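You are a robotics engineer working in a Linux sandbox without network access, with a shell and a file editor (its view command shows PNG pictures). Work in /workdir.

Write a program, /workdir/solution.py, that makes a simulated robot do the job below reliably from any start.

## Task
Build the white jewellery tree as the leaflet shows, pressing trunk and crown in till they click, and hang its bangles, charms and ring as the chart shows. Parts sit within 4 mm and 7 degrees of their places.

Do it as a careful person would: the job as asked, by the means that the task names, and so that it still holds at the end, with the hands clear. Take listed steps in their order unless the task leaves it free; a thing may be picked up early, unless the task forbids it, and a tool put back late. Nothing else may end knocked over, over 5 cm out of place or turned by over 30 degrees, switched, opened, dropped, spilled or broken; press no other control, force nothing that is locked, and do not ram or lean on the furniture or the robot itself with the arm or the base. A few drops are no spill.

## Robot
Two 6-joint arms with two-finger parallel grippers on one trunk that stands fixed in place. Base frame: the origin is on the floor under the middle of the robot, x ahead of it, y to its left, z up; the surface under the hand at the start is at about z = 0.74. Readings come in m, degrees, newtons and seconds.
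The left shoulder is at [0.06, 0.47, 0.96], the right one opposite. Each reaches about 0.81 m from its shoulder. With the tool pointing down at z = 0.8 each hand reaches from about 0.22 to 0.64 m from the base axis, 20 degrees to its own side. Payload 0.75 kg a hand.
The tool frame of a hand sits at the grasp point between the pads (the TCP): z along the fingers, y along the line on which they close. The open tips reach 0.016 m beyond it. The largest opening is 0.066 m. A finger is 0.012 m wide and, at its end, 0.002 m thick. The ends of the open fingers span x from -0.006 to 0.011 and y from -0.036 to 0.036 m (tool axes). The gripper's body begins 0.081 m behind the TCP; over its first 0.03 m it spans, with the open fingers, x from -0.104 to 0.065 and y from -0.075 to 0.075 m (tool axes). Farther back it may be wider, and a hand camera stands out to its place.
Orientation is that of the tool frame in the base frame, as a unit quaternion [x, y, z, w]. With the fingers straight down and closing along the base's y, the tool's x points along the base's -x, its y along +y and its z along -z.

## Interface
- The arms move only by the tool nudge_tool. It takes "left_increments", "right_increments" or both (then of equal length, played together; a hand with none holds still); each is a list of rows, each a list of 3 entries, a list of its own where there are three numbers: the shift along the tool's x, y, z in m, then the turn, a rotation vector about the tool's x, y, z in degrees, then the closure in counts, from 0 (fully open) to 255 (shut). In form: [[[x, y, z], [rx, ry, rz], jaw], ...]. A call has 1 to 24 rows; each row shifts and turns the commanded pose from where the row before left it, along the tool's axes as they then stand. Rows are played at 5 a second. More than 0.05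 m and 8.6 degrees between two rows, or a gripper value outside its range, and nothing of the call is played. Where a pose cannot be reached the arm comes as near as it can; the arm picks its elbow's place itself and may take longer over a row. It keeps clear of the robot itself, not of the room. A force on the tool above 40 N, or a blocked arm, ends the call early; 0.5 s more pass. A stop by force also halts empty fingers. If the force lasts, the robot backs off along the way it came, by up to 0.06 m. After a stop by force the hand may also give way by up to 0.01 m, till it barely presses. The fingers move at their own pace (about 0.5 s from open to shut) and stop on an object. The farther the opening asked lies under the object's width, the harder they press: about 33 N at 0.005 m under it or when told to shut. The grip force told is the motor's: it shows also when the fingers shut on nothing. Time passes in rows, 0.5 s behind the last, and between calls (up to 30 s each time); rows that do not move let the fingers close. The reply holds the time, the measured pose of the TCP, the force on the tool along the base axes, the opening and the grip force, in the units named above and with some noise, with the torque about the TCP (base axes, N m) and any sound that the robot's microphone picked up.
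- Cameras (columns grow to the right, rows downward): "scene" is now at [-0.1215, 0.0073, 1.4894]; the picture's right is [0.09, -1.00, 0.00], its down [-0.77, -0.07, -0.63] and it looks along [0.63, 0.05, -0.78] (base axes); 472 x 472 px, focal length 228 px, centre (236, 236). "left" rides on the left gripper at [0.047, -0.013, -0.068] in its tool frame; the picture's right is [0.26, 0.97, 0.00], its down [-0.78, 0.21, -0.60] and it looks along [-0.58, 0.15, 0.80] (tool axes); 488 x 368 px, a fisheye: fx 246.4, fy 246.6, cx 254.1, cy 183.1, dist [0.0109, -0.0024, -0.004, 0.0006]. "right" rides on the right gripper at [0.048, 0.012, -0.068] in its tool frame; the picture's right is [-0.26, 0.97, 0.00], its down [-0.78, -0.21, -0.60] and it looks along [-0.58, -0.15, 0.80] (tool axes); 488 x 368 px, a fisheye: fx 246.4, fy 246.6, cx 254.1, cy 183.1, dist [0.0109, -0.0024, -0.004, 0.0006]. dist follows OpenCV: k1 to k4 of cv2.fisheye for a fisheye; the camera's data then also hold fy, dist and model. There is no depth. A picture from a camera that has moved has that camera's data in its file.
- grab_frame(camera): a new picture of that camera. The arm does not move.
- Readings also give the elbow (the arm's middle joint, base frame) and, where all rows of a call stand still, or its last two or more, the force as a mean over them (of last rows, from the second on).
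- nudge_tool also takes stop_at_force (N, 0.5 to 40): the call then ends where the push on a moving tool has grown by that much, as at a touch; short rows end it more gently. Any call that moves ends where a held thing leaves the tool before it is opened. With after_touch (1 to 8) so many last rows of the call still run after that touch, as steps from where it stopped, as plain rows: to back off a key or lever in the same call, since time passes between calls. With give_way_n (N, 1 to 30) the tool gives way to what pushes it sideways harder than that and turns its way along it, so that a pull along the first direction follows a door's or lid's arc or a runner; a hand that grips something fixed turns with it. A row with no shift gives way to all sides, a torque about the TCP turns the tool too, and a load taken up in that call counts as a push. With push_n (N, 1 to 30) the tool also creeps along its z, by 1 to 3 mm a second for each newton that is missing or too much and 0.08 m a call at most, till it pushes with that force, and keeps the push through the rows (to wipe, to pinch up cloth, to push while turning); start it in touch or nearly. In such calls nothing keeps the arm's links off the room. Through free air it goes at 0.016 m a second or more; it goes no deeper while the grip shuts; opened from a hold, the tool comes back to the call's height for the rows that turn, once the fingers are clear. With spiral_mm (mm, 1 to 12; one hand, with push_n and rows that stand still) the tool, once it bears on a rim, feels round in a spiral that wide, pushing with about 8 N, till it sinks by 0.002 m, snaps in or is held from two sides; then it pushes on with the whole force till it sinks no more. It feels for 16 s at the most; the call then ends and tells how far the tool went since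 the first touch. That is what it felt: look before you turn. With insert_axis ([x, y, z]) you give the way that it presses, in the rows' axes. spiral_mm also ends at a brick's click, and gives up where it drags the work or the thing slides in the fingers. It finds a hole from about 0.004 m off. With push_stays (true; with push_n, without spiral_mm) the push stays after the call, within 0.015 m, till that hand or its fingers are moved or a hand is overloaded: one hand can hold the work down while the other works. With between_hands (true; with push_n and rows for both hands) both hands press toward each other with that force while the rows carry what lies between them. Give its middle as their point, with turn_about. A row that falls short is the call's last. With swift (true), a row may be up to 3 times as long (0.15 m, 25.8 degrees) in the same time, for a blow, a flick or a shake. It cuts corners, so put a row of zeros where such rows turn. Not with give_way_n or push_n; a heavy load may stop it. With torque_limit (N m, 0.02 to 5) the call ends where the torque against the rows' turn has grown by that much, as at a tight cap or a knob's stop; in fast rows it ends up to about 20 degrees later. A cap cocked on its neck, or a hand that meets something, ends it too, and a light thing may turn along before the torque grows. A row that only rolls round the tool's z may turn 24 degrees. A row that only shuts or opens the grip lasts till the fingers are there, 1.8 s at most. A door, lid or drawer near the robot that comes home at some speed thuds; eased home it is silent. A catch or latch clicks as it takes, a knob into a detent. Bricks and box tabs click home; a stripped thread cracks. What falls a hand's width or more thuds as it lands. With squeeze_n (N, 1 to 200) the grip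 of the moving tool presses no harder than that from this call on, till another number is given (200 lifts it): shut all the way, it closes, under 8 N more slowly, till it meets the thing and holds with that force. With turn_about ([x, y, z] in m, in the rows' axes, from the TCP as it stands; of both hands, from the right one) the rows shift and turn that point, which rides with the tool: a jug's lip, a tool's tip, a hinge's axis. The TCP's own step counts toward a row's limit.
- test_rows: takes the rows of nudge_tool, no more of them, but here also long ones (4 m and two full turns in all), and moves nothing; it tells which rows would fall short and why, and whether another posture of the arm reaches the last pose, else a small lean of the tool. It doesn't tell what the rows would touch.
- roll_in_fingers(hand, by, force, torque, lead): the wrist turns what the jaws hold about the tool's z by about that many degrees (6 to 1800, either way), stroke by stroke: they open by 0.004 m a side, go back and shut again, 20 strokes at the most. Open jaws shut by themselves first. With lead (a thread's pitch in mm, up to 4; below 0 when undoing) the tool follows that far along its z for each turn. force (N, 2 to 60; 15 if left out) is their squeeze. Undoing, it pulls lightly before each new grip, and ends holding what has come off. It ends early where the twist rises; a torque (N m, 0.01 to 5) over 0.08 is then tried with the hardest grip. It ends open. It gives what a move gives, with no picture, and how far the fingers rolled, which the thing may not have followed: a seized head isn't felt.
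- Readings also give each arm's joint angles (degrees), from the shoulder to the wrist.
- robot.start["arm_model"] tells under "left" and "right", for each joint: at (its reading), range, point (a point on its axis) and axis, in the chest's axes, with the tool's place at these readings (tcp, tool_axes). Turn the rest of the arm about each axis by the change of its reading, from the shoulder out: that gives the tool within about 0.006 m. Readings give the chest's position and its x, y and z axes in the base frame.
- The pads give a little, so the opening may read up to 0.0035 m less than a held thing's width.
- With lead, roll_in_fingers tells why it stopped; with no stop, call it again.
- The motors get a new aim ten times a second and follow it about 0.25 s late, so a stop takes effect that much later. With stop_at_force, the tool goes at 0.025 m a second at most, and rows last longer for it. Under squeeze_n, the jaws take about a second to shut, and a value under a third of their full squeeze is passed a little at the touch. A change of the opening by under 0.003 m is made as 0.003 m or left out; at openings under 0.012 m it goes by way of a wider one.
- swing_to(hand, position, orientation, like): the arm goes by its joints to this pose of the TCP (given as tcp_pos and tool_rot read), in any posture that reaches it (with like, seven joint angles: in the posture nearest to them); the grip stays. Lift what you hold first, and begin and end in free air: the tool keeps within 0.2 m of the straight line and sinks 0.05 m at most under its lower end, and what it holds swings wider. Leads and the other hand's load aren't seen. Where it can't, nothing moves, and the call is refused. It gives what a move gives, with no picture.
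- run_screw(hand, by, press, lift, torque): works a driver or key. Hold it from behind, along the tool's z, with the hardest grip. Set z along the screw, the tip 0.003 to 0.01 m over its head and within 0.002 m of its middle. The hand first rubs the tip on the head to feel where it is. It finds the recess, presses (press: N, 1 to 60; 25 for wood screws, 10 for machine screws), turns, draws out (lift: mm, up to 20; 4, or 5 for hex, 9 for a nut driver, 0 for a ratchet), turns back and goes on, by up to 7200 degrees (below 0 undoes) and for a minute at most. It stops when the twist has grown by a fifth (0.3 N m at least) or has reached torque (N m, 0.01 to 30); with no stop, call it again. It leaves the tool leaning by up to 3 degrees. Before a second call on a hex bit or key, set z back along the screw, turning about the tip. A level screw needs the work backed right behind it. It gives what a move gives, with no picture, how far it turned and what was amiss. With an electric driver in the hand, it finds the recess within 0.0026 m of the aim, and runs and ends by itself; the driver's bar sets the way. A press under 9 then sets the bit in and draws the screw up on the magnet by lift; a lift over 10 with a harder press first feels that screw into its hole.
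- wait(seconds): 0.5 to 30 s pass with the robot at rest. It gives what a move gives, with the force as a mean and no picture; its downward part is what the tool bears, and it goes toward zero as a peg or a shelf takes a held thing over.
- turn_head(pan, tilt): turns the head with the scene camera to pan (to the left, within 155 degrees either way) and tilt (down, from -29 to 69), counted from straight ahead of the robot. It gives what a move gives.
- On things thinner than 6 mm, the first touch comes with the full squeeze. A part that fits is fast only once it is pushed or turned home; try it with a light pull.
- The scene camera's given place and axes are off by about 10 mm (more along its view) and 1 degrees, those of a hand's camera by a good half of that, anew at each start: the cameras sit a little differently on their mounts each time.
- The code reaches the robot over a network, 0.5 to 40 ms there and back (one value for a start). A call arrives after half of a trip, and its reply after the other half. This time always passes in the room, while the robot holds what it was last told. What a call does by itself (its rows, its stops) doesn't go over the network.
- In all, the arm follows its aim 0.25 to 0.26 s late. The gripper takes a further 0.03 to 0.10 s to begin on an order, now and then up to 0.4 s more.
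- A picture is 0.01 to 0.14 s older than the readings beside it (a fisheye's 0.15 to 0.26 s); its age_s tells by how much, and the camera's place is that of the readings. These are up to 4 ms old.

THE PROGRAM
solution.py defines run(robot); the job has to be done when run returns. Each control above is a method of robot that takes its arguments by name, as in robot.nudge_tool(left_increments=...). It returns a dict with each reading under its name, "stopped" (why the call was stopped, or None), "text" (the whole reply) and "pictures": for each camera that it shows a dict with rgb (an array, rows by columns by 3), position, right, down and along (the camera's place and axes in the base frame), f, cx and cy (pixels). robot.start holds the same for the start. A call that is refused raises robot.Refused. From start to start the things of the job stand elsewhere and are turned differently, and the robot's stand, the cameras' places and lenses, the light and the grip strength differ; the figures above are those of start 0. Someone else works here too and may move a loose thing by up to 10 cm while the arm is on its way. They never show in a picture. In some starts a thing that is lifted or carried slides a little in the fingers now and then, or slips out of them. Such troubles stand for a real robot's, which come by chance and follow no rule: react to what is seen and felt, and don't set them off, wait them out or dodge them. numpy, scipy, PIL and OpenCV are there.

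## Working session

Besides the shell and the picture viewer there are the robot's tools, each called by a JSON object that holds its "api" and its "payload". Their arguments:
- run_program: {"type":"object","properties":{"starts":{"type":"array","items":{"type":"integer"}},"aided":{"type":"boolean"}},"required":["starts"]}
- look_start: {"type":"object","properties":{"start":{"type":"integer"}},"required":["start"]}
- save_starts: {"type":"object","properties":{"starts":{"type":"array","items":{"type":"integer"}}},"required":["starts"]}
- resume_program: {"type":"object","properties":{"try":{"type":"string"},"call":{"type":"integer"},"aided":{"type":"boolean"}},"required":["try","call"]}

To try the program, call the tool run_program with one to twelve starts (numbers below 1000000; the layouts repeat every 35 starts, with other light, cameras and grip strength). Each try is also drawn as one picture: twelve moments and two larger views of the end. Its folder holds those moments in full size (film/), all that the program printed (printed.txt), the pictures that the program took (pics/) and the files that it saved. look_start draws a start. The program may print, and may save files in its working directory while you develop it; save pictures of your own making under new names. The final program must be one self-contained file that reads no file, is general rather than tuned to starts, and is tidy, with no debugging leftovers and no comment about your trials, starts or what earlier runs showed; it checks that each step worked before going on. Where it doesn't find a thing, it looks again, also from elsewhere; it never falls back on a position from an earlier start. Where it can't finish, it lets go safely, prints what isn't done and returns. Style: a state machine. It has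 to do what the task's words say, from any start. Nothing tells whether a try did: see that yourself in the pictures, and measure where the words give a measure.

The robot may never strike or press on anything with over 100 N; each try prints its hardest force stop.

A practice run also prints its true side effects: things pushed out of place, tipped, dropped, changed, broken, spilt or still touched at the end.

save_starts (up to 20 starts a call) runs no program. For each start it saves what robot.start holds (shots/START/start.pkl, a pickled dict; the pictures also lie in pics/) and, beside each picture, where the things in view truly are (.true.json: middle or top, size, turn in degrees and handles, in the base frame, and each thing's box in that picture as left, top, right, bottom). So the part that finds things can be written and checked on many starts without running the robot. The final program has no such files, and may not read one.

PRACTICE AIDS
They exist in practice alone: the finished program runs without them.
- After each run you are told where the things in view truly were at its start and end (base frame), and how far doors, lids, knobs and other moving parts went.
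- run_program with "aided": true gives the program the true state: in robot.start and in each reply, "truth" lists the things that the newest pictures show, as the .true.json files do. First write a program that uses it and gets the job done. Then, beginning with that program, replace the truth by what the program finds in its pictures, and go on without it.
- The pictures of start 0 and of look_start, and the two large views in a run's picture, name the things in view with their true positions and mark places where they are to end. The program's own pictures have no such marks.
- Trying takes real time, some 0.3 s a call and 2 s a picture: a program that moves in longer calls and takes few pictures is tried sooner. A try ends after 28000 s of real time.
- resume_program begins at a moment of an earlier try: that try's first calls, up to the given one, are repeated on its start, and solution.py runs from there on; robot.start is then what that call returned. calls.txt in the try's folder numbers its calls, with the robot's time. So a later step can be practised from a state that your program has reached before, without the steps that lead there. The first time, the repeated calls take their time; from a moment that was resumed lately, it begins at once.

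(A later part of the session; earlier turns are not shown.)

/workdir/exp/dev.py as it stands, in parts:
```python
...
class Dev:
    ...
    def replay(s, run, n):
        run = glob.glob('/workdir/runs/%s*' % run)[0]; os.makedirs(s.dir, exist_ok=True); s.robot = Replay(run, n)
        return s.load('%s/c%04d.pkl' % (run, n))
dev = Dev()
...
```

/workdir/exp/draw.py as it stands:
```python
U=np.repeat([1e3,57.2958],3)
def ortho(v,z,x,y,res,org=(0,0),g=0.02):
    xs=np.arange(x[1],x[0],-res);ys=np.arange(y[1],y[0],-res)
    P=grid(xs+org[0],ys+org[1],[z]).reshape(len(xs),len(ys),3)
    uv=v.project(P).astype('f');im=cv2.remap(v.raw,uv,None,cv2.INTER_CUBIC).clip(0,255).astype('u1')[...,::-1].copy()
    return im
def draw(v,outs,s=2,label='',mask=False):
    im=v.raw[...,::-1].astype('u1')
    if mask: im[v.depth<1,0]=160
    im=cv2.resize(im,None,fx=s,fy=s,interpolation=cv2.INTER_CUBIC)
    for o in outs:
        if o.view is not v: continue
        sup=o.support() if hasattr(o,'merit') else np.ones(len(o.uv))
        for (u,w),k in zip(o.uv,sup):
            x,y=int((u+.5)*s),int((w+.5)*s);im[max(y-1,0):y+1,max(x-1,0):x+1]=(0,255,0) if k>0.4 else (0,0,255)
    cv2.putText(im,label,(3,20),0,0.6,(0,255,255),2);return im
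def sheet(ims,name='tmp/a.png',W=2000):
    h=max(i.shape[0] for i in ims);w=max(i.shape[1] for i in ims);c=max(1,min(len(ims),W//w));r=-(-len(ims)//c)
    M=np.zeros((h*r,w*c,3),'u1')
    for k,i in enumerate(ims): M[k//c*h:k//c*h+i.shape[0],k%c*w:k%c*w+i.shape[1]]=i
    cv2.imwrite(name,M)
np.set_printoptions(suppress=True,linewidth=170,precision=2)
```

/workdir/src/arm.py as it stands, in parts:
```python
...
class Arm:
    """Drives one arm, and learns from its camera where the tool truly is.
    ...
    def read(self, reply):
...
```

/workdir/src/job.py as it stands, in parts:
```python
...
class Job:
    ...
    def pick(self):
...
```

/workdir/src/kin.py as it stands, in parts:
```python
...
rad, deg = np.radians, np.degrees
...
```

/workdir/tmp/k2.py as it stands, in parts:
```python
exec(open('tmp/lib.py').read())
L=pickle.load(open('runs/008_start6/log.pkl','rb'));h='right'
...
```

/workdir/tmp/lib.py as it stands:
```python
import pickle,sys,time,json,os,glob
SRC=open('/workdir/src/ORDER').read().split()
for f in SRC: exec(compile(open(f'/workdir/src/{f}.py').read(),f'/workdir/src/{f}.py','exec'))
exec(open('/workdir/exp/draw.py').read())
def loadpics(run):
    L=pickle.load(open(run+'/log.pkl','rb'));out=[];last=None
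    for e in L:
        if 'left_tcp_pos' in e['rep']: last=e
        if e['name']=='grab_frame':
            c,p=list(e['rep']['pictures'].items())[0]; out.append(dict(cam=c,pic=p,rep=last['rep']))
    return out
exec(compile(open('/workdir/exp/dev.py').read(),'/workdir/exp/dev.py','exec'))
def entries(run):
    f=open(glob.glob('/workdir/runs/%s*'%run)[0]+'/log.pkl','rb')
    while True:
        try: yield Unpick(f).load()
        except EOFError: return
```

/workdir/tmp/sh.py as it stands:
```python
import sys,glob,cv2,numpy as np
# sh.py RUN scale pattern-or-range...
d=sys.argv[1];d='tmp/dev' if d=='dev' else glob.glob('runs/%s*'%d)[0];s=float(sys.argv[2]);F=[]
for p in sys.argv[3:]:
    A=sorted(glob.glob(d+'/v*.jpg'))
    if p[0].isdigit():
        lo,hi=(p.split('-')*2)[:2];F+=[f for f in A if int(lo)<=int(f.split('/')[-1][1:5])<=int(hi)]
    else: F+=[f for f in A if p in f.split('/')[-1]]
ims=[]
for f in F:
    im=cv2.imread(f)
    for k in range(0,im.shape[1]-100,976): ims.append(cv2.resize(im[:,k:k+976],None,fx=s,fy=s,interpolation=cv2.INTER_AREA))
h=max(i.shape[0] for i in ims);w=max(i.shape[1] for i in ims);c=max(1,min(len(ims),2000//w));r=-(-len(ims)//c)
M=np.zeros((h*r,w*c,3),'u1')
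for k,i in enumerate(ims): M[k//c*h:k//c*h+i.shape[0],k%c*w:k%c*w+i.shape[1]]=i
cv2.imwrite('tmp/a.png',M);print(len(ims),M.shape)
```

```bash
cd /workdir; cat > tmp/t.py <<'E'
exec(open('tmp/lib.py').read())
for e in entries('013_start6'):
    if e['n']>=45 and 'clock' in e['rep']: print(e['n'],e['name'],len(e['args'].get('left_increments',[])),e['rep']['clock'],e['rep']['left_joint angles'],e['rep']['left_tcp_pos'],[l for l in e['rep']['text'].split('\n') if not l.startswith(('left_','right','chest','head','clock','truth'))])
job=dev.replay('013_start6',45)
op=Arm.play
def pl(s,aims,*a,**k): print(deg(np.array(aims))[::2]);op(s,aims,*a,**k)
Arm.play=pl
try: job.pick()
except BaseException as e: print(e)
E
python3 tmp/t.py; grep -hE "stay|travel" runs/013_start13/out.txt | cut -c1-160 | tail -32; python3 tmp/sh.py 013_start13 1 113
```

```text
45 nudge_tool 0 76.0 [-15.1, -21.7, 0.0, 95.6, 0.1, 80.3, 0.2] [0.3688, 0.5531, 1.1647] []
46 nudge_tool 24 79.4 [1.1, -3.7, 0.0, 123.9, -25.9, 0.7, 9.5] [0.5307, 0.4618, 1.0094] ["left hand out of reach, approached as far as the arm can: row 10 (row 10: the arm can't take that pose from this posture; short by 0.033 m and 7.0 degrees)", "left joints allow a turn about the tool's z of: [330.0, -360.0]"]
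47 nudge_tool 7 81.3 [-4.5, -3.7, 0.0, 124.2, -25.8, 16.9, -7.5] [0.4933, 0.5296, 0.9683] ["left joints allow a turn about the tool's z of: [170.0, -180.0]"]
48 swing_to 0 82.0 [-4.5, -3.7, 0.0, 124.2, -25.4, 17.1, -7.9] [0.4929, 0.5295, 0.968] []
[[-13.18 -20.09  99.19  -2.65  71.41   1.11]
 [ -9.6  -16.02 105.29  -8.14  53.68   2.92]
 [ -6.02 -11.96 111.4  -13.63  35.94   4.73]
 [ -2.44  -7.9  117.5  -19.12  18.2    6.53]
 [  1.14  -3.84 123.6  -24.61   0.47   8.34]
 [  4.72   0.23 129.7  -30.1  -17.27  10.15]
 [  8.3    4.29 135.8  -35.59 -35.    11.96]
 [ 11.88   8.35 141.91 -41.09 -52.74  13.77]
 [ 15.46  12.41 148.01 -46.58 -70.48  15.57]
 [ 19.04  16.47 154.11 -52.07 -88.21  17.38]
 [ 15.11  20.11 150.37 -54.86 -76.71   8.59]
 [ 13.31  21.94 149.25 -56.26 -70.96   4.2 ]]
the left arm has not followed its path
   6   12.7 stay left [ 0.  8. 90.  0. 92.  0.] [-0.15 -0.47 -0.   -0.02 -0.22  0.02] [ 1.  1. -1.] [ 0.15 -0.4  -0.9 ]
  13   20.4 stay right [ 0.  8. 90.  0. 92.  0.] [-0.06 -0.42 -0.02 -0.09 -0.12 -0.09] [ 1.  1. -1.] [ 0.15 -0.4  -0.9 ]
  20   30.3 stay left [ 35.88  18.77  86.55  23.74  49.88 131.64] [-0.08 -0.21 -0.03 -0.25  0.26 -0.02] [ 1.  1. -1.] [ 0.15 -0.4  -0.9 ]
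  23   36.5 stay left [37.26 34.5  66.67 -8.36 83.81 -0.36] [-0.06  0.2  -0.68  0.13  0.28 -0.04] [ 1.  1. -1.] [ 0.15 -0.4  -0.9 ]
  25   38.9 stay left [49.65 43.6  54.94  3.72 83.33 -3.35] [-0.03 -0.42  0.35 -0.12  0.14  0.05] [ 1.  1. -1.] [ 0.15 -0.4  -0.9 ]
  27   43.9 stay left [29.62 39.03 73.51 40.78 44.83 84.46] [-0.07  0.16  0.38 -0.1   0.16 -0.35] [-1. -1.  1.] [-0.2 -2.8  0.6]
  29   47.9 stay left [51.35 41.85 58.97 -8.84 56.22 51.54] [-0.06 -0.09  0.02 -0.07  0.27 -0.13] [ 1.  1. -1.] [ 0.15 -0.4  -0.9 ]
  31   50.9 stay left [18.7  35.71 76.56 30.22 85.4  21.63] [ 0.07  0.01  0.1  -0.33  0.04  0.19] [-1. -1.  1.] [-0.2 -2.8  0.6]
  33   54.8 stay left [-15. -20.  95.   0.  80.   0.] [ 0.19 -1.    0.03  0.01  0.3   0.43] [-1. -1.  1.] [-0.2 -2.8  0.6]
  34   57.5 stay right [18.62 23.05 75.85 19.41 81.3  29.75] [-0.02 -0.38  0.24 -0.22 -0.09 -0.14] [ 1.  1. -1.] [ 0.15 -0.4  -0.9 ]
  36   62.1 stay right [ 33.12  21.65  92.33 -19.21  66.24 -49.56] [-0.06 -0.4   0.2   0.02  0.05  0.38] [ 1. -1.  1.] [ 0.15 -2.8   0.6 ]
  38   65.7 stay right [35.49 38.88 69.39 13.8  85.17 12.6 ] [-0.13  0.01 -0.18 -0.3   0.04 -0.3 ] [ 1.  1. -1.] [ 0.15 -0.4  -0.9 ]
  40   70.2 stay right [15.34 37.82 81.25 53.58 53.66 78.53] [-0.02 -0.04  0.55 -0.16 -0.04 -0.51] [-1. -1.  1.] [-0.2 -2.8  0.6]
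  42   75.0 stay right [ 44.6   30.77  80.95 -10.49  47.5   35.89] [-0.09 -0.06  0.06 -0.02 -0.09  0.12] [ 1. -1. -1.] [ 0.15 -2.8  -0.9 ]
  44   78.2 stay right [ 19.21  25.36  86.88  11.88  78.57 -54.91] [-0.05 -0.24  0.32 -0.03 -0.28  0.13] [-1. -1.  1.] [-0.2 -2.8  0.6]
  46   82.2 stay right [-15. -20.  95.   0.  80.   0.] [ 0.19 -1.33  0.29 -0.11  0.19  0.01] [-1. -1.  1.] [-0.2 -2.8  0.6]
  48   89.3 stay right [ 71.51  41.12  71.83 -48.33  49.23  78.79] [ 0.1   0.24 -0.37  0.32  0.28 -0.27] [ 1.  1. -1.] [ 0.15 -0.4  -0.9 ]
  50   91.1 travel right [ 69.86  45.36  68.47 -49.5   47.37  78.79] [-0.09  0.09 -0.39  0.71  0.34 -0.37] [-1.  1. -1.] [-0.2 -0.4 -0.9]
  52   92.5 travel right [ 68.52  48.52  65.06 -48.69  46.43  77.2 ] [ 0.    0.19 -0.38  0.4   0.68 -0.08] [-1.  1. -1.] [-0.16 -0.45 -0.71]
  54   96.1 travel right [ 68.48  45.37  62.88 -44.63  50.44  71.57] [ 0.01  0.43  0.1  -0.19 -0.04  0.42] [ 0. -1. -1.] [ 0.05 -2.8  -0.52]
  57  101.1 stay right [ 45.62  42.91  68.9  -37.36  34.43  51.51] [-0.01  0.08 -0.02  0.57  0.27 -0.69] [-1.  1.  1.] [-0.16 -0.54  0.6 ]
  58  106.5 stay left [ 26.84  52.85  59.82  60.15  50.78 -81.91] [-0.   -0.18 -0.15 -0.73  0.51  0.64] [ 1.  1. -1.] [ 0.15 -0.4  -0.9 ]
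  75  120.6 travel right [ 47.63  35.86  80.04 -43.13  32.27  59.06] [-0.15 -0.07  0.34  0.33 -0.19 -0.54] [ 1. -1.  1.] [ 0.21 -3.02  0.51]
  79  127.5 stay left [ 72.18  32.55 103.55  81.98 -40.13 -51.73] [-0.16 -0.46  0.18  0.33  0.33 -0.37] [ 1.  1. -1.] [ 0.15 -0.4  -0.9 ]
  81  129.2 travel left [ 70.04  37.12  98.67  79.92 -39.   -51.36] [-0.15 -0.31  0.12  0.21  0.2   0.08] [-1.  1. -1.] [-0.2 -0.4 -0.9]
  83  130.6 travel left [ 68.54  40.27  94.91  79.25 -38.11 -51.8 ] [-0.12 -0.1  -0.05  0.37  0.28  0.13] [-1.  1. -1.] [-0.13 -0.24 -0.96]
  85  134.2 travel left [ 68.39  35.15  94.77  86.53 -37.16 -60.46] [ 0.01 -0.19  0.7  -0.13  0.27  0.29] [ 0. -1.  1.] [ 0.05 -2.8   0.6 ]
  88  140.8 stay right [-15. -20.  95.   0.  80.   0.] [ 0.18 -1.48  0.21 -0.2  -0.11  0.01] [-1. -1.  1.] [-0.16 -2.98  0.34]
  89  143.7 stay left [  52.9    47.96   52.03  132.84  -34.65 -122.2 ] [ 0.11  0.13 -0.04  0.56 -0.55 -0.49] [-1.  1. -1.] [-0.07 -0.19 -0.93]
  90  148.5 stay right [17.51 55.25 58.16 74.64 72.33 19.81] [ 0.12 -0.62  0.75 -0.37 -0.03 -0.21] [ 1.  1. -1.] [ 0.28 -0.54 -0.57]
 108  163.7 travel left [  55.19   38.93   69.02  121.02  -31.88 -107.48] [-0.07  0.46 -0.32  0.88 -0.5  -0.92] [ 1. -1.  1.] [ 0.21 -2.71  0.07]
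 112  169.5 stay left [ 56.13  46.59  95.36 -23.8  -40.63  15.71] [-0.05  0.18 -0.07  0.02  0.4  -0.18] [1. 1. 1.] [ 0.24 -0.19  0.23]
2 (736, 1952, 3)
```

View /workdir/tmp/a.png

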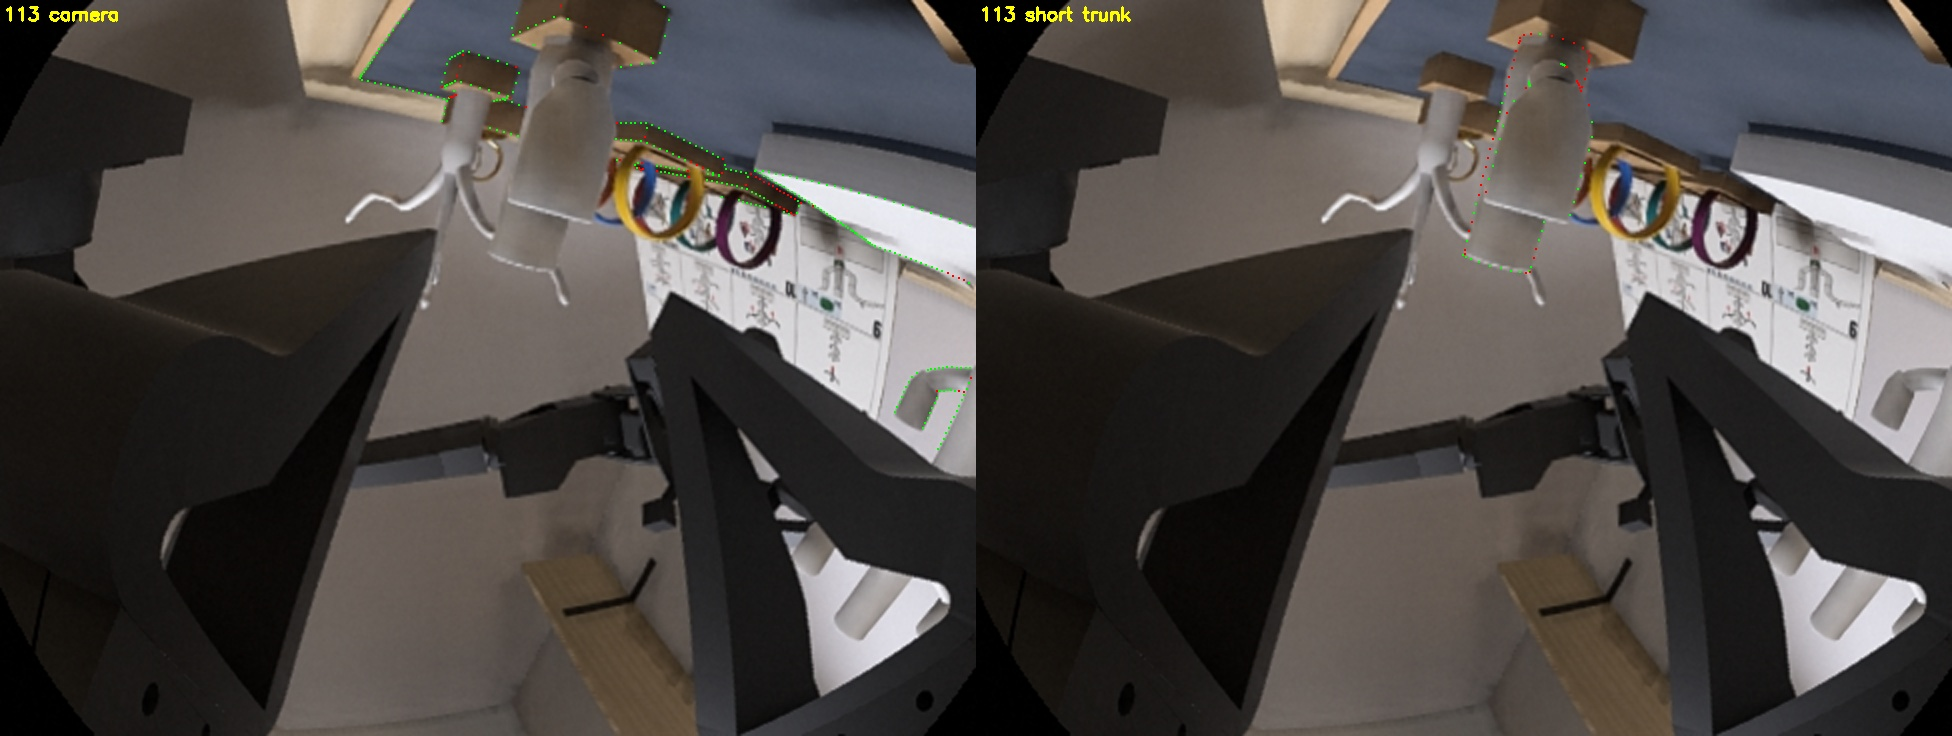

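```bash
cd /workdir && ls && wc -l src/*.py exp/*.py
```

```text
exp
mk.py
pics
runs
shots
solution.py
src
start0
tmp
   322 src/arm.py
   223 src/job.py
   189 src/kin.py
   320 src/parts.py
   155 src/plan.py
   196 src/scene.py
   276 src/shapes.py
   266 src/vision.py
    59 exp/basic.py
   104 exp/dev.py
    22 exp/draw.py
    20 exp/e1.py
    34 exp/e2.py
    20 exp/e3.py
    31 exp/e4.py
    32 exp/e5.py
    14 exp/e6.py
    19 exp/e7.py
  2302 total
```

```bash
cd /workdir && cat src/kin.py src/shapes.py
```

```text
import enum
import itertools
import math

import cv2
import numpy as np
from scipy import ndimage
from scipy.sparse.csgraph import dijkstra
from scipy.spatial import ConvexHull, cKDTree
from scipy.spatial.transform import Rotation

# ---------------------------------------------------------------- geometry

EX, EY, EZ = np.eye(3)
rad, deg = np.radians, np.degrees
norm = np.linalg.norm
random = np.random.default_rng(1)


def unit(v):
    v = np.asarray(v, float)
    return v / (norm(v, axis=-1, keepdims=True) + 1e-12)


def cross(a, b):
    return np.stack([a[..., 1] * b[..., 2] - a[..., 2] * b[..., 1],
                     a[..., 2] * b[..., 0] - a[..., 0] * b[..., 2],
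                     a[..., 0] * b[..., 1] - a[..., 1] * b[..., 0]], -1)


def dot(a, b):
    return np.einsum("...i,...i->...", a, b)


def grid(*axes):
    return np.stack(np.meshgrid(*axes, indexing="ij"), -1).reshape(-1, len(axes))


def ramp(x, zero, one):
    return np.clip((x - zero) / (one - zero), 0, 1)


def rot(v):
    """Rotation matrix of a rotation vector."""
    return cv2.Rodrigues(np.asarray(v, float).reshape(3, 1))[0]


def rotvec(R):
    w = 0.5 * np.array([R[2, 1] - R[1, 2], R[0, 2] - R[2, 0], R[1, 0] - R[0, 1]])
    s, c = norm(w), 0.5 * (R[0, 0] + R[1, 1] + R[2, 2] - 1)
    if c < -0.99:
        return Rotation.from_matrix(R[:3, :3]).as_rotvec()
    return w * (math.atan2(s, c) / s if s > 1e-12 else 1.0)


def pose(p=(0, 0, 0), R=None):
    T = np.eye(4)
    T[:3, 3] = p
    if R is not None:
        T[:3, :3] = R
    return T


def inv(T):
    return pose(-T[:3, :3].T @ T[:3, 3], T[:3, :3].T)


def apply(T, points):
    return np.asarray(points, float) @ T[:3, :3].T + T[:3, 3]


def apply_each(poses, points):
    return points @ np.swapaxes(poses[:, :3, :3], 1, 2) + poses[:, None, :3, 3]


def shifted(T, d):
    d = np.asarray(d, float)
    step = np.zeros(d.shape[:-1] + (4, 4))
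    step[..., :3, 3] = d
    return T + step


def backed(T, distance):
    """Tool poses drawn back along their fingers."""
    return shifted(T, -distance * T[..., :3, 2])


def twist(T):
    return np.r_[T[:3, 3], rotvec(T)]


def untwist(v):
    return pose(v[:3], rot(v[3:6]))


def yawed(p, degrees):
    return pose(p, rot(EZ * rad(degrees)))


def frame(z, x_hint):
    """Axes with the given z, and x as near to the hint as can be."""
    z = unit(z)
    y = unit(np.cross(z, x_hint))
    return np.column_stack([np.cross(y, z), y, z])


def gap(A, B):
    """Distance (m) and angle (degrees) between two poses."""
    return norm(A[:3, 3] - B[:3, 3]), deg(norm(rotvec(A[:3, :3].T @ B[:3, :3])))


def blend(A, B, s):
    return pose(A[:3, 3] + s * (B[:3, 3] - A[:3, 3]),
                A[:3, :3] @ rot(s * rotvec(A[:3, :3].T @ B[:3, :3])))


# -------------------------------------------------------------- kinematics

HANDS = ("left", "right")
SIDE = {"left": -1.0, "right": 1.0}
SHOULDER = {"left": np.array([0.06, 0.47, 0.96]), "right": np.array([0.06, -0.47, 0.96])}
UPPER, UPPER_LEAN = math.hypot(0.05955, 0.3), math.atan2(0.05955, 0.3)
FOREARM, HAND_LENGTH = 0.3, 0.1998
JOINT_LOW = rad([-60, -95, 26, -172, -100, -172])
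JOINT_HIGH = rad([100, 67, 172, 172, 120, 172])


def axis_turns(axis, a):
    c, s = np.cos(a), np.sin(a)
    i, j = (axis + 1) % 3, (axis + 2) % 3
    R = np.zeros(np.shape(a) + (3, 3))
    R[..., axis, axis] = 1
    R[..., i, i] = R[..., j, j] = c
    R[..., j, i], R[..., i, j] = s, -s
    return R


def chain(hand, q):
    """Elbow, wrist, forearm axes and tool pose for one or many sets of joint angles."""
    q, s = np.asarray(q, float), SIDE[hand]
    upper = axis_turns(2, s * q[..., 0]) @ axis_turns(1, q[..., 1])
    elbow = SHOULDER[hand] + upper @ np.array([0.05955, 0, 0.3])
    fore = upper @ axis_turns(1, q[..., 2]) @ axis_turns(2, s * q[..., 3])
    wrist = elbow + FOREARM * fore[..., 2]
    R = fore @ axis_turns(1, q[..., 4]) @ axis_turns(2, s * q[..., 5])
    T = np.zeros(q.shape[:-1] + (4, 4))
    T[..., :3, :3], T[..., :3, 3], T[..., 3, 3] = R, wrist + HAND_LENGTH * R[..., 2], 1
    return elbow, wrist, fore, T


def forward(hand, q):
    return chain(hand, q)[3]


def postures(hand, T):
    """Both elbow-up joint solutions of tool poses, and how far each is from a limit (rad)."""
    s = SIDE[hand]
    w = T[..., :3, 3] - HAND_LENGTH * T[..., :3, 2] - SHOULDER[hand]
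    c = (dot(w, w) - UPPER ** 2 - FOREARM ** 2) / (2 * UPPER * FOREARM)
    bend = np.arccos(np.clip(c, -1, 1))
    lean = (np.arctan2(np.hypot(w[..., 0], w[..., 1]), w[..., 2])
            - np.arctan2(FOREARM * np.sin(bend), UPPER + FOREARM * c))
    heading = np.arctan2(w[..., 1], w[..., 0])
    M = np.swapaxes(axis_turns(2, heading) @ axis_turns(1, lean + bend), -1, -2) @ T[..., :3, :3]
    q = np.stack([np.stack([s * heading, lean - UPPER_LEAN, bend + UPPER_LEAN,
                            s * np.arctan2(k * M[..., 1, 2], k * M[..., 0, 2]),
                            k * np.arccos(np.clip(M[..., 2, 2], -1, 1)),
                            s * np.arctan2(k * M[..., 2, 1], -k * M[..., 2, 0])], -1) for k in (1, -1)], -2)
    return q, np.minimum(q - JOINT_LOW, JOINT_HIGH - q).min(-1)


def jacobian(hand, q):
    """Tool speed (linear, angular; base axes) for each joint's speed."""
    elbow, wrist, fore, T = chain(hand, q)
    s = SIDE[hand]
    level = axis_turns(2, s * q[0])[:, 1]
    axes = np.array([s * EZ, level, level, s * fore[:, 2], fore[:, 1], s * T[:3, 2]])
    points = np.array([SHOULDER[hand], SHOULDER[hand], elbow, wrist, wrist, wrist])
    return np.hstack([np.cross(axes, T[:3, 3] - points), axes]).T


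def read_joints(hand, reply):
    """The joint angles that best agree with all the rounded readings of one reply."""
    told = rad(np.array(reply[hand + "_joint angles"], float)[[0, 1, 3, 4, 5, 6]])
    T, J = forward(hand, told), jacobian(hand, told)
    turn = rotvec(Rotation.from_quat(reply[hand + "_tool_rot"]).as_matrix() @ T[:3, :3].T)
    A = np.vstack([J[:3] / 1e-4, J[3:] / 8e-4, np.eye(6) / 5e-4])
    b = np.r_[(reply[hand + "_tcp_pos"] - T[:3, 3]) / 1e-4, turn / 8e-4, np.zeros(6)]
    return told + np.linalg.lstsq(A, b, rcond=None)[0]


# ------------------------------------------------------------ shape models

(ANY, WHITE, WOOD, DARK, SILVER, GOLD, RED, ORANGE, YELLOW, GREEN, TEAL, BLUE, PURPLE) = range(13)


class Shape:
    """Solids (rods, tubes, boxes) and samples of the outlines that they show. Built in mm.

    A sample holds its place, tangent, outward direction, the normal of its face, a signed
    radius (on the outline of a rod), its spacing, the material inside, and whether it shows
    only against the background. The beads are spheres that fill the rods and tubes.
    """

    def __init__(self, material=WHITE, spacing=2.5):
        self.material, self.spacing = material, spacing
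        self.samples = np.zeros((0, 16))
        self.rods = np.zeros((0, 9))
        self.boxes = np.zeros((0, 6))
        self.beads = np.zeros((0, 4))

    def _sample(self, places, tangent, spacing, out=0, face=0, radius=0, material=None, rim=False):
        rows = np.zeros((len(places), 16))
        rows[:, 0:3], rows[:, 3:6], rows[:, 6:9], rows[:, 9:12] = places / 1e3, tangent, out, face
        rows[:, 12], rows[:, 13], rows[:, 15] = radius / 1e3, spacing / 1e3, rim
        rows[:, 14] = self.material if material is None else material
        self.samples = np.vstack([self.samples, rows])

    def _along(self, a, b):
        n = max(2, int(min(norm(b - a) / self.spacing + 0.437, 60)))
        return (np.arange(n) + 0.5) / n, norm(b - a) / n

    def fill(self, places, radii):
        self.beads = np.vstack([self.beads, np.c_[places, radii * np.ones(len(places))] / 1e3])

    def line(self, a, b, out, face=0, material=None):
        a, b = np.array(a, float), np.array(b, float)
        s, spacing = self._along(a, b)
        self._sample(a + s[:, None] * (b - a), unit(b - a), spacing, out, face, material=material)

    def circle(self, centre, radius, face=0, outward=1, rim=False, count=20):
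        """A circle about z; with outward -1 it is the mouth of a bore."""
        out = compass(count)
        self._sample(centre + radius * out, cross(EZ, out), 2 * np.pi * radius / count,
                     outward * out, face, rim=rim)

    def rod(self, a, b, ra, rb=None, flat_ends=False):
        a, b, rb = np.array(a, float), np.array(b, float), ra if rb is None else rb
        self.rods = np.vstack([self.rods, np.r_[a, b, ra, rb, 0] / 1e3])
        s, spacing = self._along(a, b)
        for side in (1, -1):
            self._sample(a + s[:, None] * (b - a), unit(b - a), spacing, radius=side * (ra + s * (rb - ra)))
        inset = min(0.5, 0.6 * ra / norm(b - a)) if flat_ends else 0
        s = np.linspace(inset, 1 - inset, 2 + int(norm(b - a) / max(ra, 4)))
        self.fill(a + s[:, None] * (b - a), ra + s * (rb - ra))

    def drum(self, low, high, ra, rb):
        """An upright rod with flat ends."""
        self.rod(low * EZ, high * EZ, ra, rb, flat_ends=True)
        self.circle(low * EZ, ra)
        self.circle(high * EZ, rb)

    def ball(self, centre, radius):
        turn = np.arange(6)[:, None] * 2.4
        height = (np.arange(6)[:, None] + 0.5) / 6
        tangents = np.hstack([np.sqrt(1 - height ** 2) * np.hstack([np.cos(turn), np.sin(turn)]), height])
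        for side in (1, -1):
            self._sample(np.tile(np.array(centre, float), (6, 1)), tangents, 0.8 * radius, radius=side * radius)

    def limb(self, points, first, last):
        """A chain of rods that tapers from the first radius to a round tip."""
        radii = np.linspace(first, last, len(points))
        for k in range(len(points) - 1):
            self.rod(points[k], points[k + 1], radii[k], radii[k + 1])
        self.ball(points[-1], last)

    def band(self, outer, inner, width):
        """A short tube about z."""
        self.rods = np.vstack([self.rods, np.r_[-width / 2 * EZ, width / 2 * EZ, outer, outer, inner] / 1e3])
        wall = (outer - inner) / 2
        for side in (1, -1):
            self._sample(np.outer([-0.3, 0, 0.3], width * EZ), EZ, width / 3, radius=side * outer)
            for radius, outward in ((outer, 1), (inner, -1)):
                self.circle(side * width / 2 * EZ, radius, side * EZ, outward, True, 24 + int(outer))
        for z in (wall - width / 2, 0, width / 2 - wall):
            self.fill(compass(int(1.3 * outer)) * (inner + wall) + z * EZ, wall + 0.3)

    def hoop(self, radius, wire):
        """A ring of round wire about z."""
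        out = compass(24)
        self.rods = np.vstack([self.rods, np.c_[radius * out, radius * np.roll(out, 1, 0),
                                                np.tile([0.9 * wire, 0.9 * wire, 0], (24, 1))] / 1e3])
        self.fill(radius * out, wire)
        out = compass(40)
        for side in (1, -1):
            self._sample(radius * out, cross(EZ, out), np.pi * radius / 20, radius=side * wire)

    def peg(self, half_x, half_y, length):
        """A square-cut wooden peg under the origin."""
        self.block(0, 0, half_x, half_y, -length, 0, ANY, top=False)
        self.outline((0, 0, -length), half_x, half_y, material=ANY, face=-EZ)
        self.fill(np.outer([half_x - length, -half_x], EZ), half_y)

    def outline(self, centre, half_x, half_y, yaw=0.0, outward=1, material=None, face=EZ):
        """A level rectangle; with outward -1 it is the mouth of a hole."""
        R = rot(EZ * rad(yaw))
        for u, v, hu, hv in ((R[:, 0], R[:, 1], half_x, half_y), (R[:, 1], R[:, 0], half_y, half_x)):
            for side in (1, -1):
                middle = np.array(centre) + side * hu * u
                self.line(middle - hv * v, middle + hv * v, outward * side * u, face, material)

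    def box(self, x, y, half_x, half_y, low, high):
        self.boxes = np.vstack([self.boxes, np.r_[x, y, (low + high) / 2, half_x, half_y, (high - low) / 2] / 1e3])

    def block(self, x, y, half_x, half_y, low, high, material=None, top=True, sides=True):
        self.box(x, y, half_x, half_y, low, high)
        if top:
            self.outline((x, y, high), half_x, half_y, material=material)
        for u, v, hu, hv in ((EX, EY, half_x, half_y), (EY, EX, half_y, half_x)) if sides else ():
            for side in (1, -1):
                middle = np.array([x, y, low]) + side * hu * u
                self.line(middle - hv * v, middle + hv * v, -EZ, side * u, material)
                for end in (1, -1):
                    corner = middle + end * hv * v
                    self.line(corner, corner + EZ * (high - low), end * v, side * u, material)


def compass(count):
    """Level directions, evenly spread."""
    turn = np.arange(count)[:, None] * 2 * np.pi / count
    return np.cos(turn) * EX + np.sin(turn) * EY


class Node:
    """A frame whose pose in its parent is known to within a covariance; it may carry a shape."""

    def __init__(self, local, shape=None, parent=None):
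        self.local, self.shape, self.parent = local.copy(), shape, parent
        self.cov = None

    @property
    def T(self):
        return self.local if self.parent is None else self.parent.T @ self.local

    @property
    def beads(self):
        return np.c_[apply(self.T, self.shape.beads[:, :3]), self.shape.beads[:, 3]]

    @property
    def middle(self):
        return apply(self.T, self.shape.beads[:, :3].mean(0))

    def doubt(self, mm, degrees):
        self.cov = np.diag(np.r_[np.ones(3) * mm / 1e3, rad(np.ones(3) * degrees)] ** 2 + 1e-12)
        return self

    def loosen(self, mm, degrees, about=None):
        """Add to the doubt a shift along, and a turn about, the axes of some pose."""
        about = pose(self.shape.beads[:, :3].mean(0)) if about is None else inv(self.T) @ about
        R = about[:3, :3]
        spread = np.block([[R, cross(about[:3, 3], R.T).T], [0 * R, R]]) * np.r_[np.ones(3) * mm / 1e3, rad(np.ones(3) * degrees)]
        self.cov = self.cov + spread @ spread.T

    def attach(self, parent):
        self.local = self.T if parent is None else inv(parent.T) @ self.T
        self.parent = parent

    def lineage(self):
        return [self] + (self.parent.lineage() if self.parent else [])


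def hidden(eye, points, bodies, shrink=0.0004):
    """Which of the points lie behind a solid of the bodies, seen from the eye."""
    out = np.zeros(len(points), bool)
    for body in bodies:
        back = inv(body.T)
        o = apply(back, eye)
        d = (points - eye) @ back[:3, :3].T
        rods, boxes = body.shape.rods, body.shape.boxes
        dd = dot(d, d)[:, None]
        if len(rods):
            centre, axis = (rods[:, 0:3] + rods[:, 3:6]) / 2 - o, rods[:, 3:6] - rods[:, 0:3]
            half = norm(axis, axis=1) / 2
            i, k = np.nonzero(dot(centre, centre) - (d @ centre.T) ** 2 / dd < half ** 2 + rods[:, 6:8].max(1) ** 2)
            if len(i):
                axis, c, ray, h = axis[k] / (2 * half[k, None]), centre[k], d[i], half[k] - shrink
                h0, dh = -dot(c, axis), dot(ray, axis) + 1e-12
                t1, t2 = (-h - h0) / dh, (h - h0) / dh
                low, high = np.maximum(np.minimum(t1, t2), 0), np.minimum(np.maximum(t1, t2), 1)
                p0, dp = -c - h0[:, None] * axis, ray - dh[:, None] * axis
                t = np.clip(-dot(p0, dp) / (dot(dp, dp) + 1e-12), low, high)
                radius = rods[k, 6] + (rods[k, 7] - rods[k, 6]) * (0.5 + (h0 + t * dh) / (2 * half[k]))
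                widest = np.maximum(norm(p0 + low[:, None] * dp, axis=1), norm(p0 + high[:, None] * dp, axis=1))
                out[i[(low < high) & (norm(p0 + t[:, None] * dp, axis=1) < radius - shrink)
                      & (widest > rods[k, 8] + shrink)]] = True
        if len(boxes):
            centre, half = boxes[:, :3] - o, boxes[:, 3:] - shrink
            i, k = np.nonzero(dot(centre, centre) - (d @ centre.T) ** 2 / dd < dot(half, half))
            t1, t2 = (centre[k] - half[k]) / (d[i] + 1e-12), (centre[k] + half[k]) / (d[i] + 1e-12)
            low, high = np.minimum(t1, t2).max(1), np.maximum(t1, t2).min(1)
            out[i[np.maximum(low, 0) < np.minimum(high, 1)]] = True
    return out


# ------------------------------------------------------------- the gripper

def prism(profile):
    """Corners (m) of a solid given as (x, z, lowest y, highest y) in mm."""
    return np.array([(x, y, z) for x, z, low, high in profile for y in (low, high)]) / 1e3


FINGER = prism([(-2.6, 15.5, 0, 2), (8.8, 15.5, 0, 2), (-21.5, -38, 5.4, 26), (19.5, -38, 5.4, 26)])
KNUCKLE = prism([(x, z, 5.4, 27) for x, z in
                 ((-22, -38), (18, -38), (24, -41.5), (27.5, -48), (27.5, -56), (22, -82), (-28, -82), (-28, -52))])
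RAIL = prism([(x, z, -y, y) for x in (-28, 20) for z, y in ((-81, 75), (-103, 75), (-128, 52))])
HOUSING = prism([(x, z, -40, 40) for x in (-32, 28) for z in (-100, -165)])
BRACKET = prism([(x, z, -23, 23) for x, z in ((-30, -112), (-101, -93), (-112, -117), (-73, -137), (-30, -137))])
LENS_BOX = prism([(x, z, 2, 27) for x, z in ((24, -100), (66, -90), (66, -74), (52, -62), (40, -66))])
MOUNT = {"left": pose([0.0474, -0.0126, -0.0673], rot(rad([-31.156, -23.98, 72.45]))),
         "right": pose([0.0474, 0.0125, -0.0677], rot(rad([-25.70, -33.38, 100.82])))}
FINGER_TIP, PAD_MIDDLE, FULL_OPENING = 0.0155, 0.003, 0.066


def finger_shape(side):
    """The outline that a finger shows to its hand's camera."""
    shape, flip = Shape(DARK, 2), np.array([1, side, 1])
    shape.line(flip * (6.9, -0.1, 15), flip * (-1.4, -0.1, 15), EZ, -side * EY)
    shape.line(flip * (-1.4, -0.1, 15), flip * (-25.6, 6.7, -51), unit(flip * (-1, -1, 0)))
    back = flip * np.array([(8.5, 1.9, 15), (11.7, 8.8, -1), (14.6, 15.7, -16), (17.1, 21.6, -29)])
    knuckle = [flip * (15.3 + 11.8 * np.sin(a), 26.5, -50.5 + 11.8 * np.cos(a)) for a in rad(np.arange(30, 110, 15))]
    for points, out in ((back, unit(flip)), (knuckle, side * EY)):
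        for a, b in itertools.pairwise(points):
            shape.line(a, b, out)
    return shape


def skin(corners, spacing):
    """Points spread over the hull of some corners."""
    weights = np.array([(a, b, 24 - a - b) for a in range(25) for b in range(25 - a)]) / 24
    points = np.vstack([weights @ corners[face] for face in ConvexHull(corners).simplices])
    kept, distance = list(corners), cKDTree(corners).query(points)[0]
    while distance.max() > spacing:
        kept.append(points[distance.argmax()])
        distance = np.minimum(distance, norm(points - kept[-1], axis=1))
    return np.array(kept)


class Gripper:
    """The gripper's bulk in the tool frame: convex pieces, and points on them."""

    def __init__(self, hand):
        flip = np.array([1, -1, 1])
        pieces = [(FINGER, 1, 0), (FINGER * flip, -1, 0), (KNUCKLE, 1, 1), (KNUCKLE * flip, -1, 1),
                  (RAIL, 0, 3), (HOUSING, 0, 4), (BRACKET, 0, 4), (LENS_BOX * [1, SIDE[hand], 1], 0, 3)]
        self.corners = [(corners, slide) for corners, slide, _ in pieces]
        planes, points = [], []
        for corners, slide, margin in pieces:
            faces = np.unique(ConvexHull(corners).equations.round(6), axis=0)
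            planes.append(np.c_[faces[:, :3], faces[:, 3] - margin / 1e3, -faces[:, 1] * slide / 2])
            spread = skin(corners, 0.007 if margin == 0 else 0.014)
            points.append(np.c_[spread, np.tile([margin / 1e3, slide / 2], (len(spread), 1))])
        self.starts = np.cumsum([0] + [len(p) for p in planes[:-1]])
        self.planes, self.points = np.vstack(planes).astype(np.float32), np.vstack(points)

    def beads(self, opening):
        return self.points[:, :4] + np.outer(self.points[:, 4] * opening, [0, 1, 0, 0])

    def pieces(self, opening):
        return [corners + EY * slide * opening / 2 for corners, slide in self.corners]

    def distance(self, points, opening):
        """A lower bound on the distance of points in the tool frame from the gripper."""
        terms = np.empty((5, len(points)), np.float32)
        terms[:3], terms[3], terms[4] = points.T, 1, opening
        return np.min([(planes @ terms).max(0) for planes in np.split(self.planes, self.starts[1:])], 0)
```

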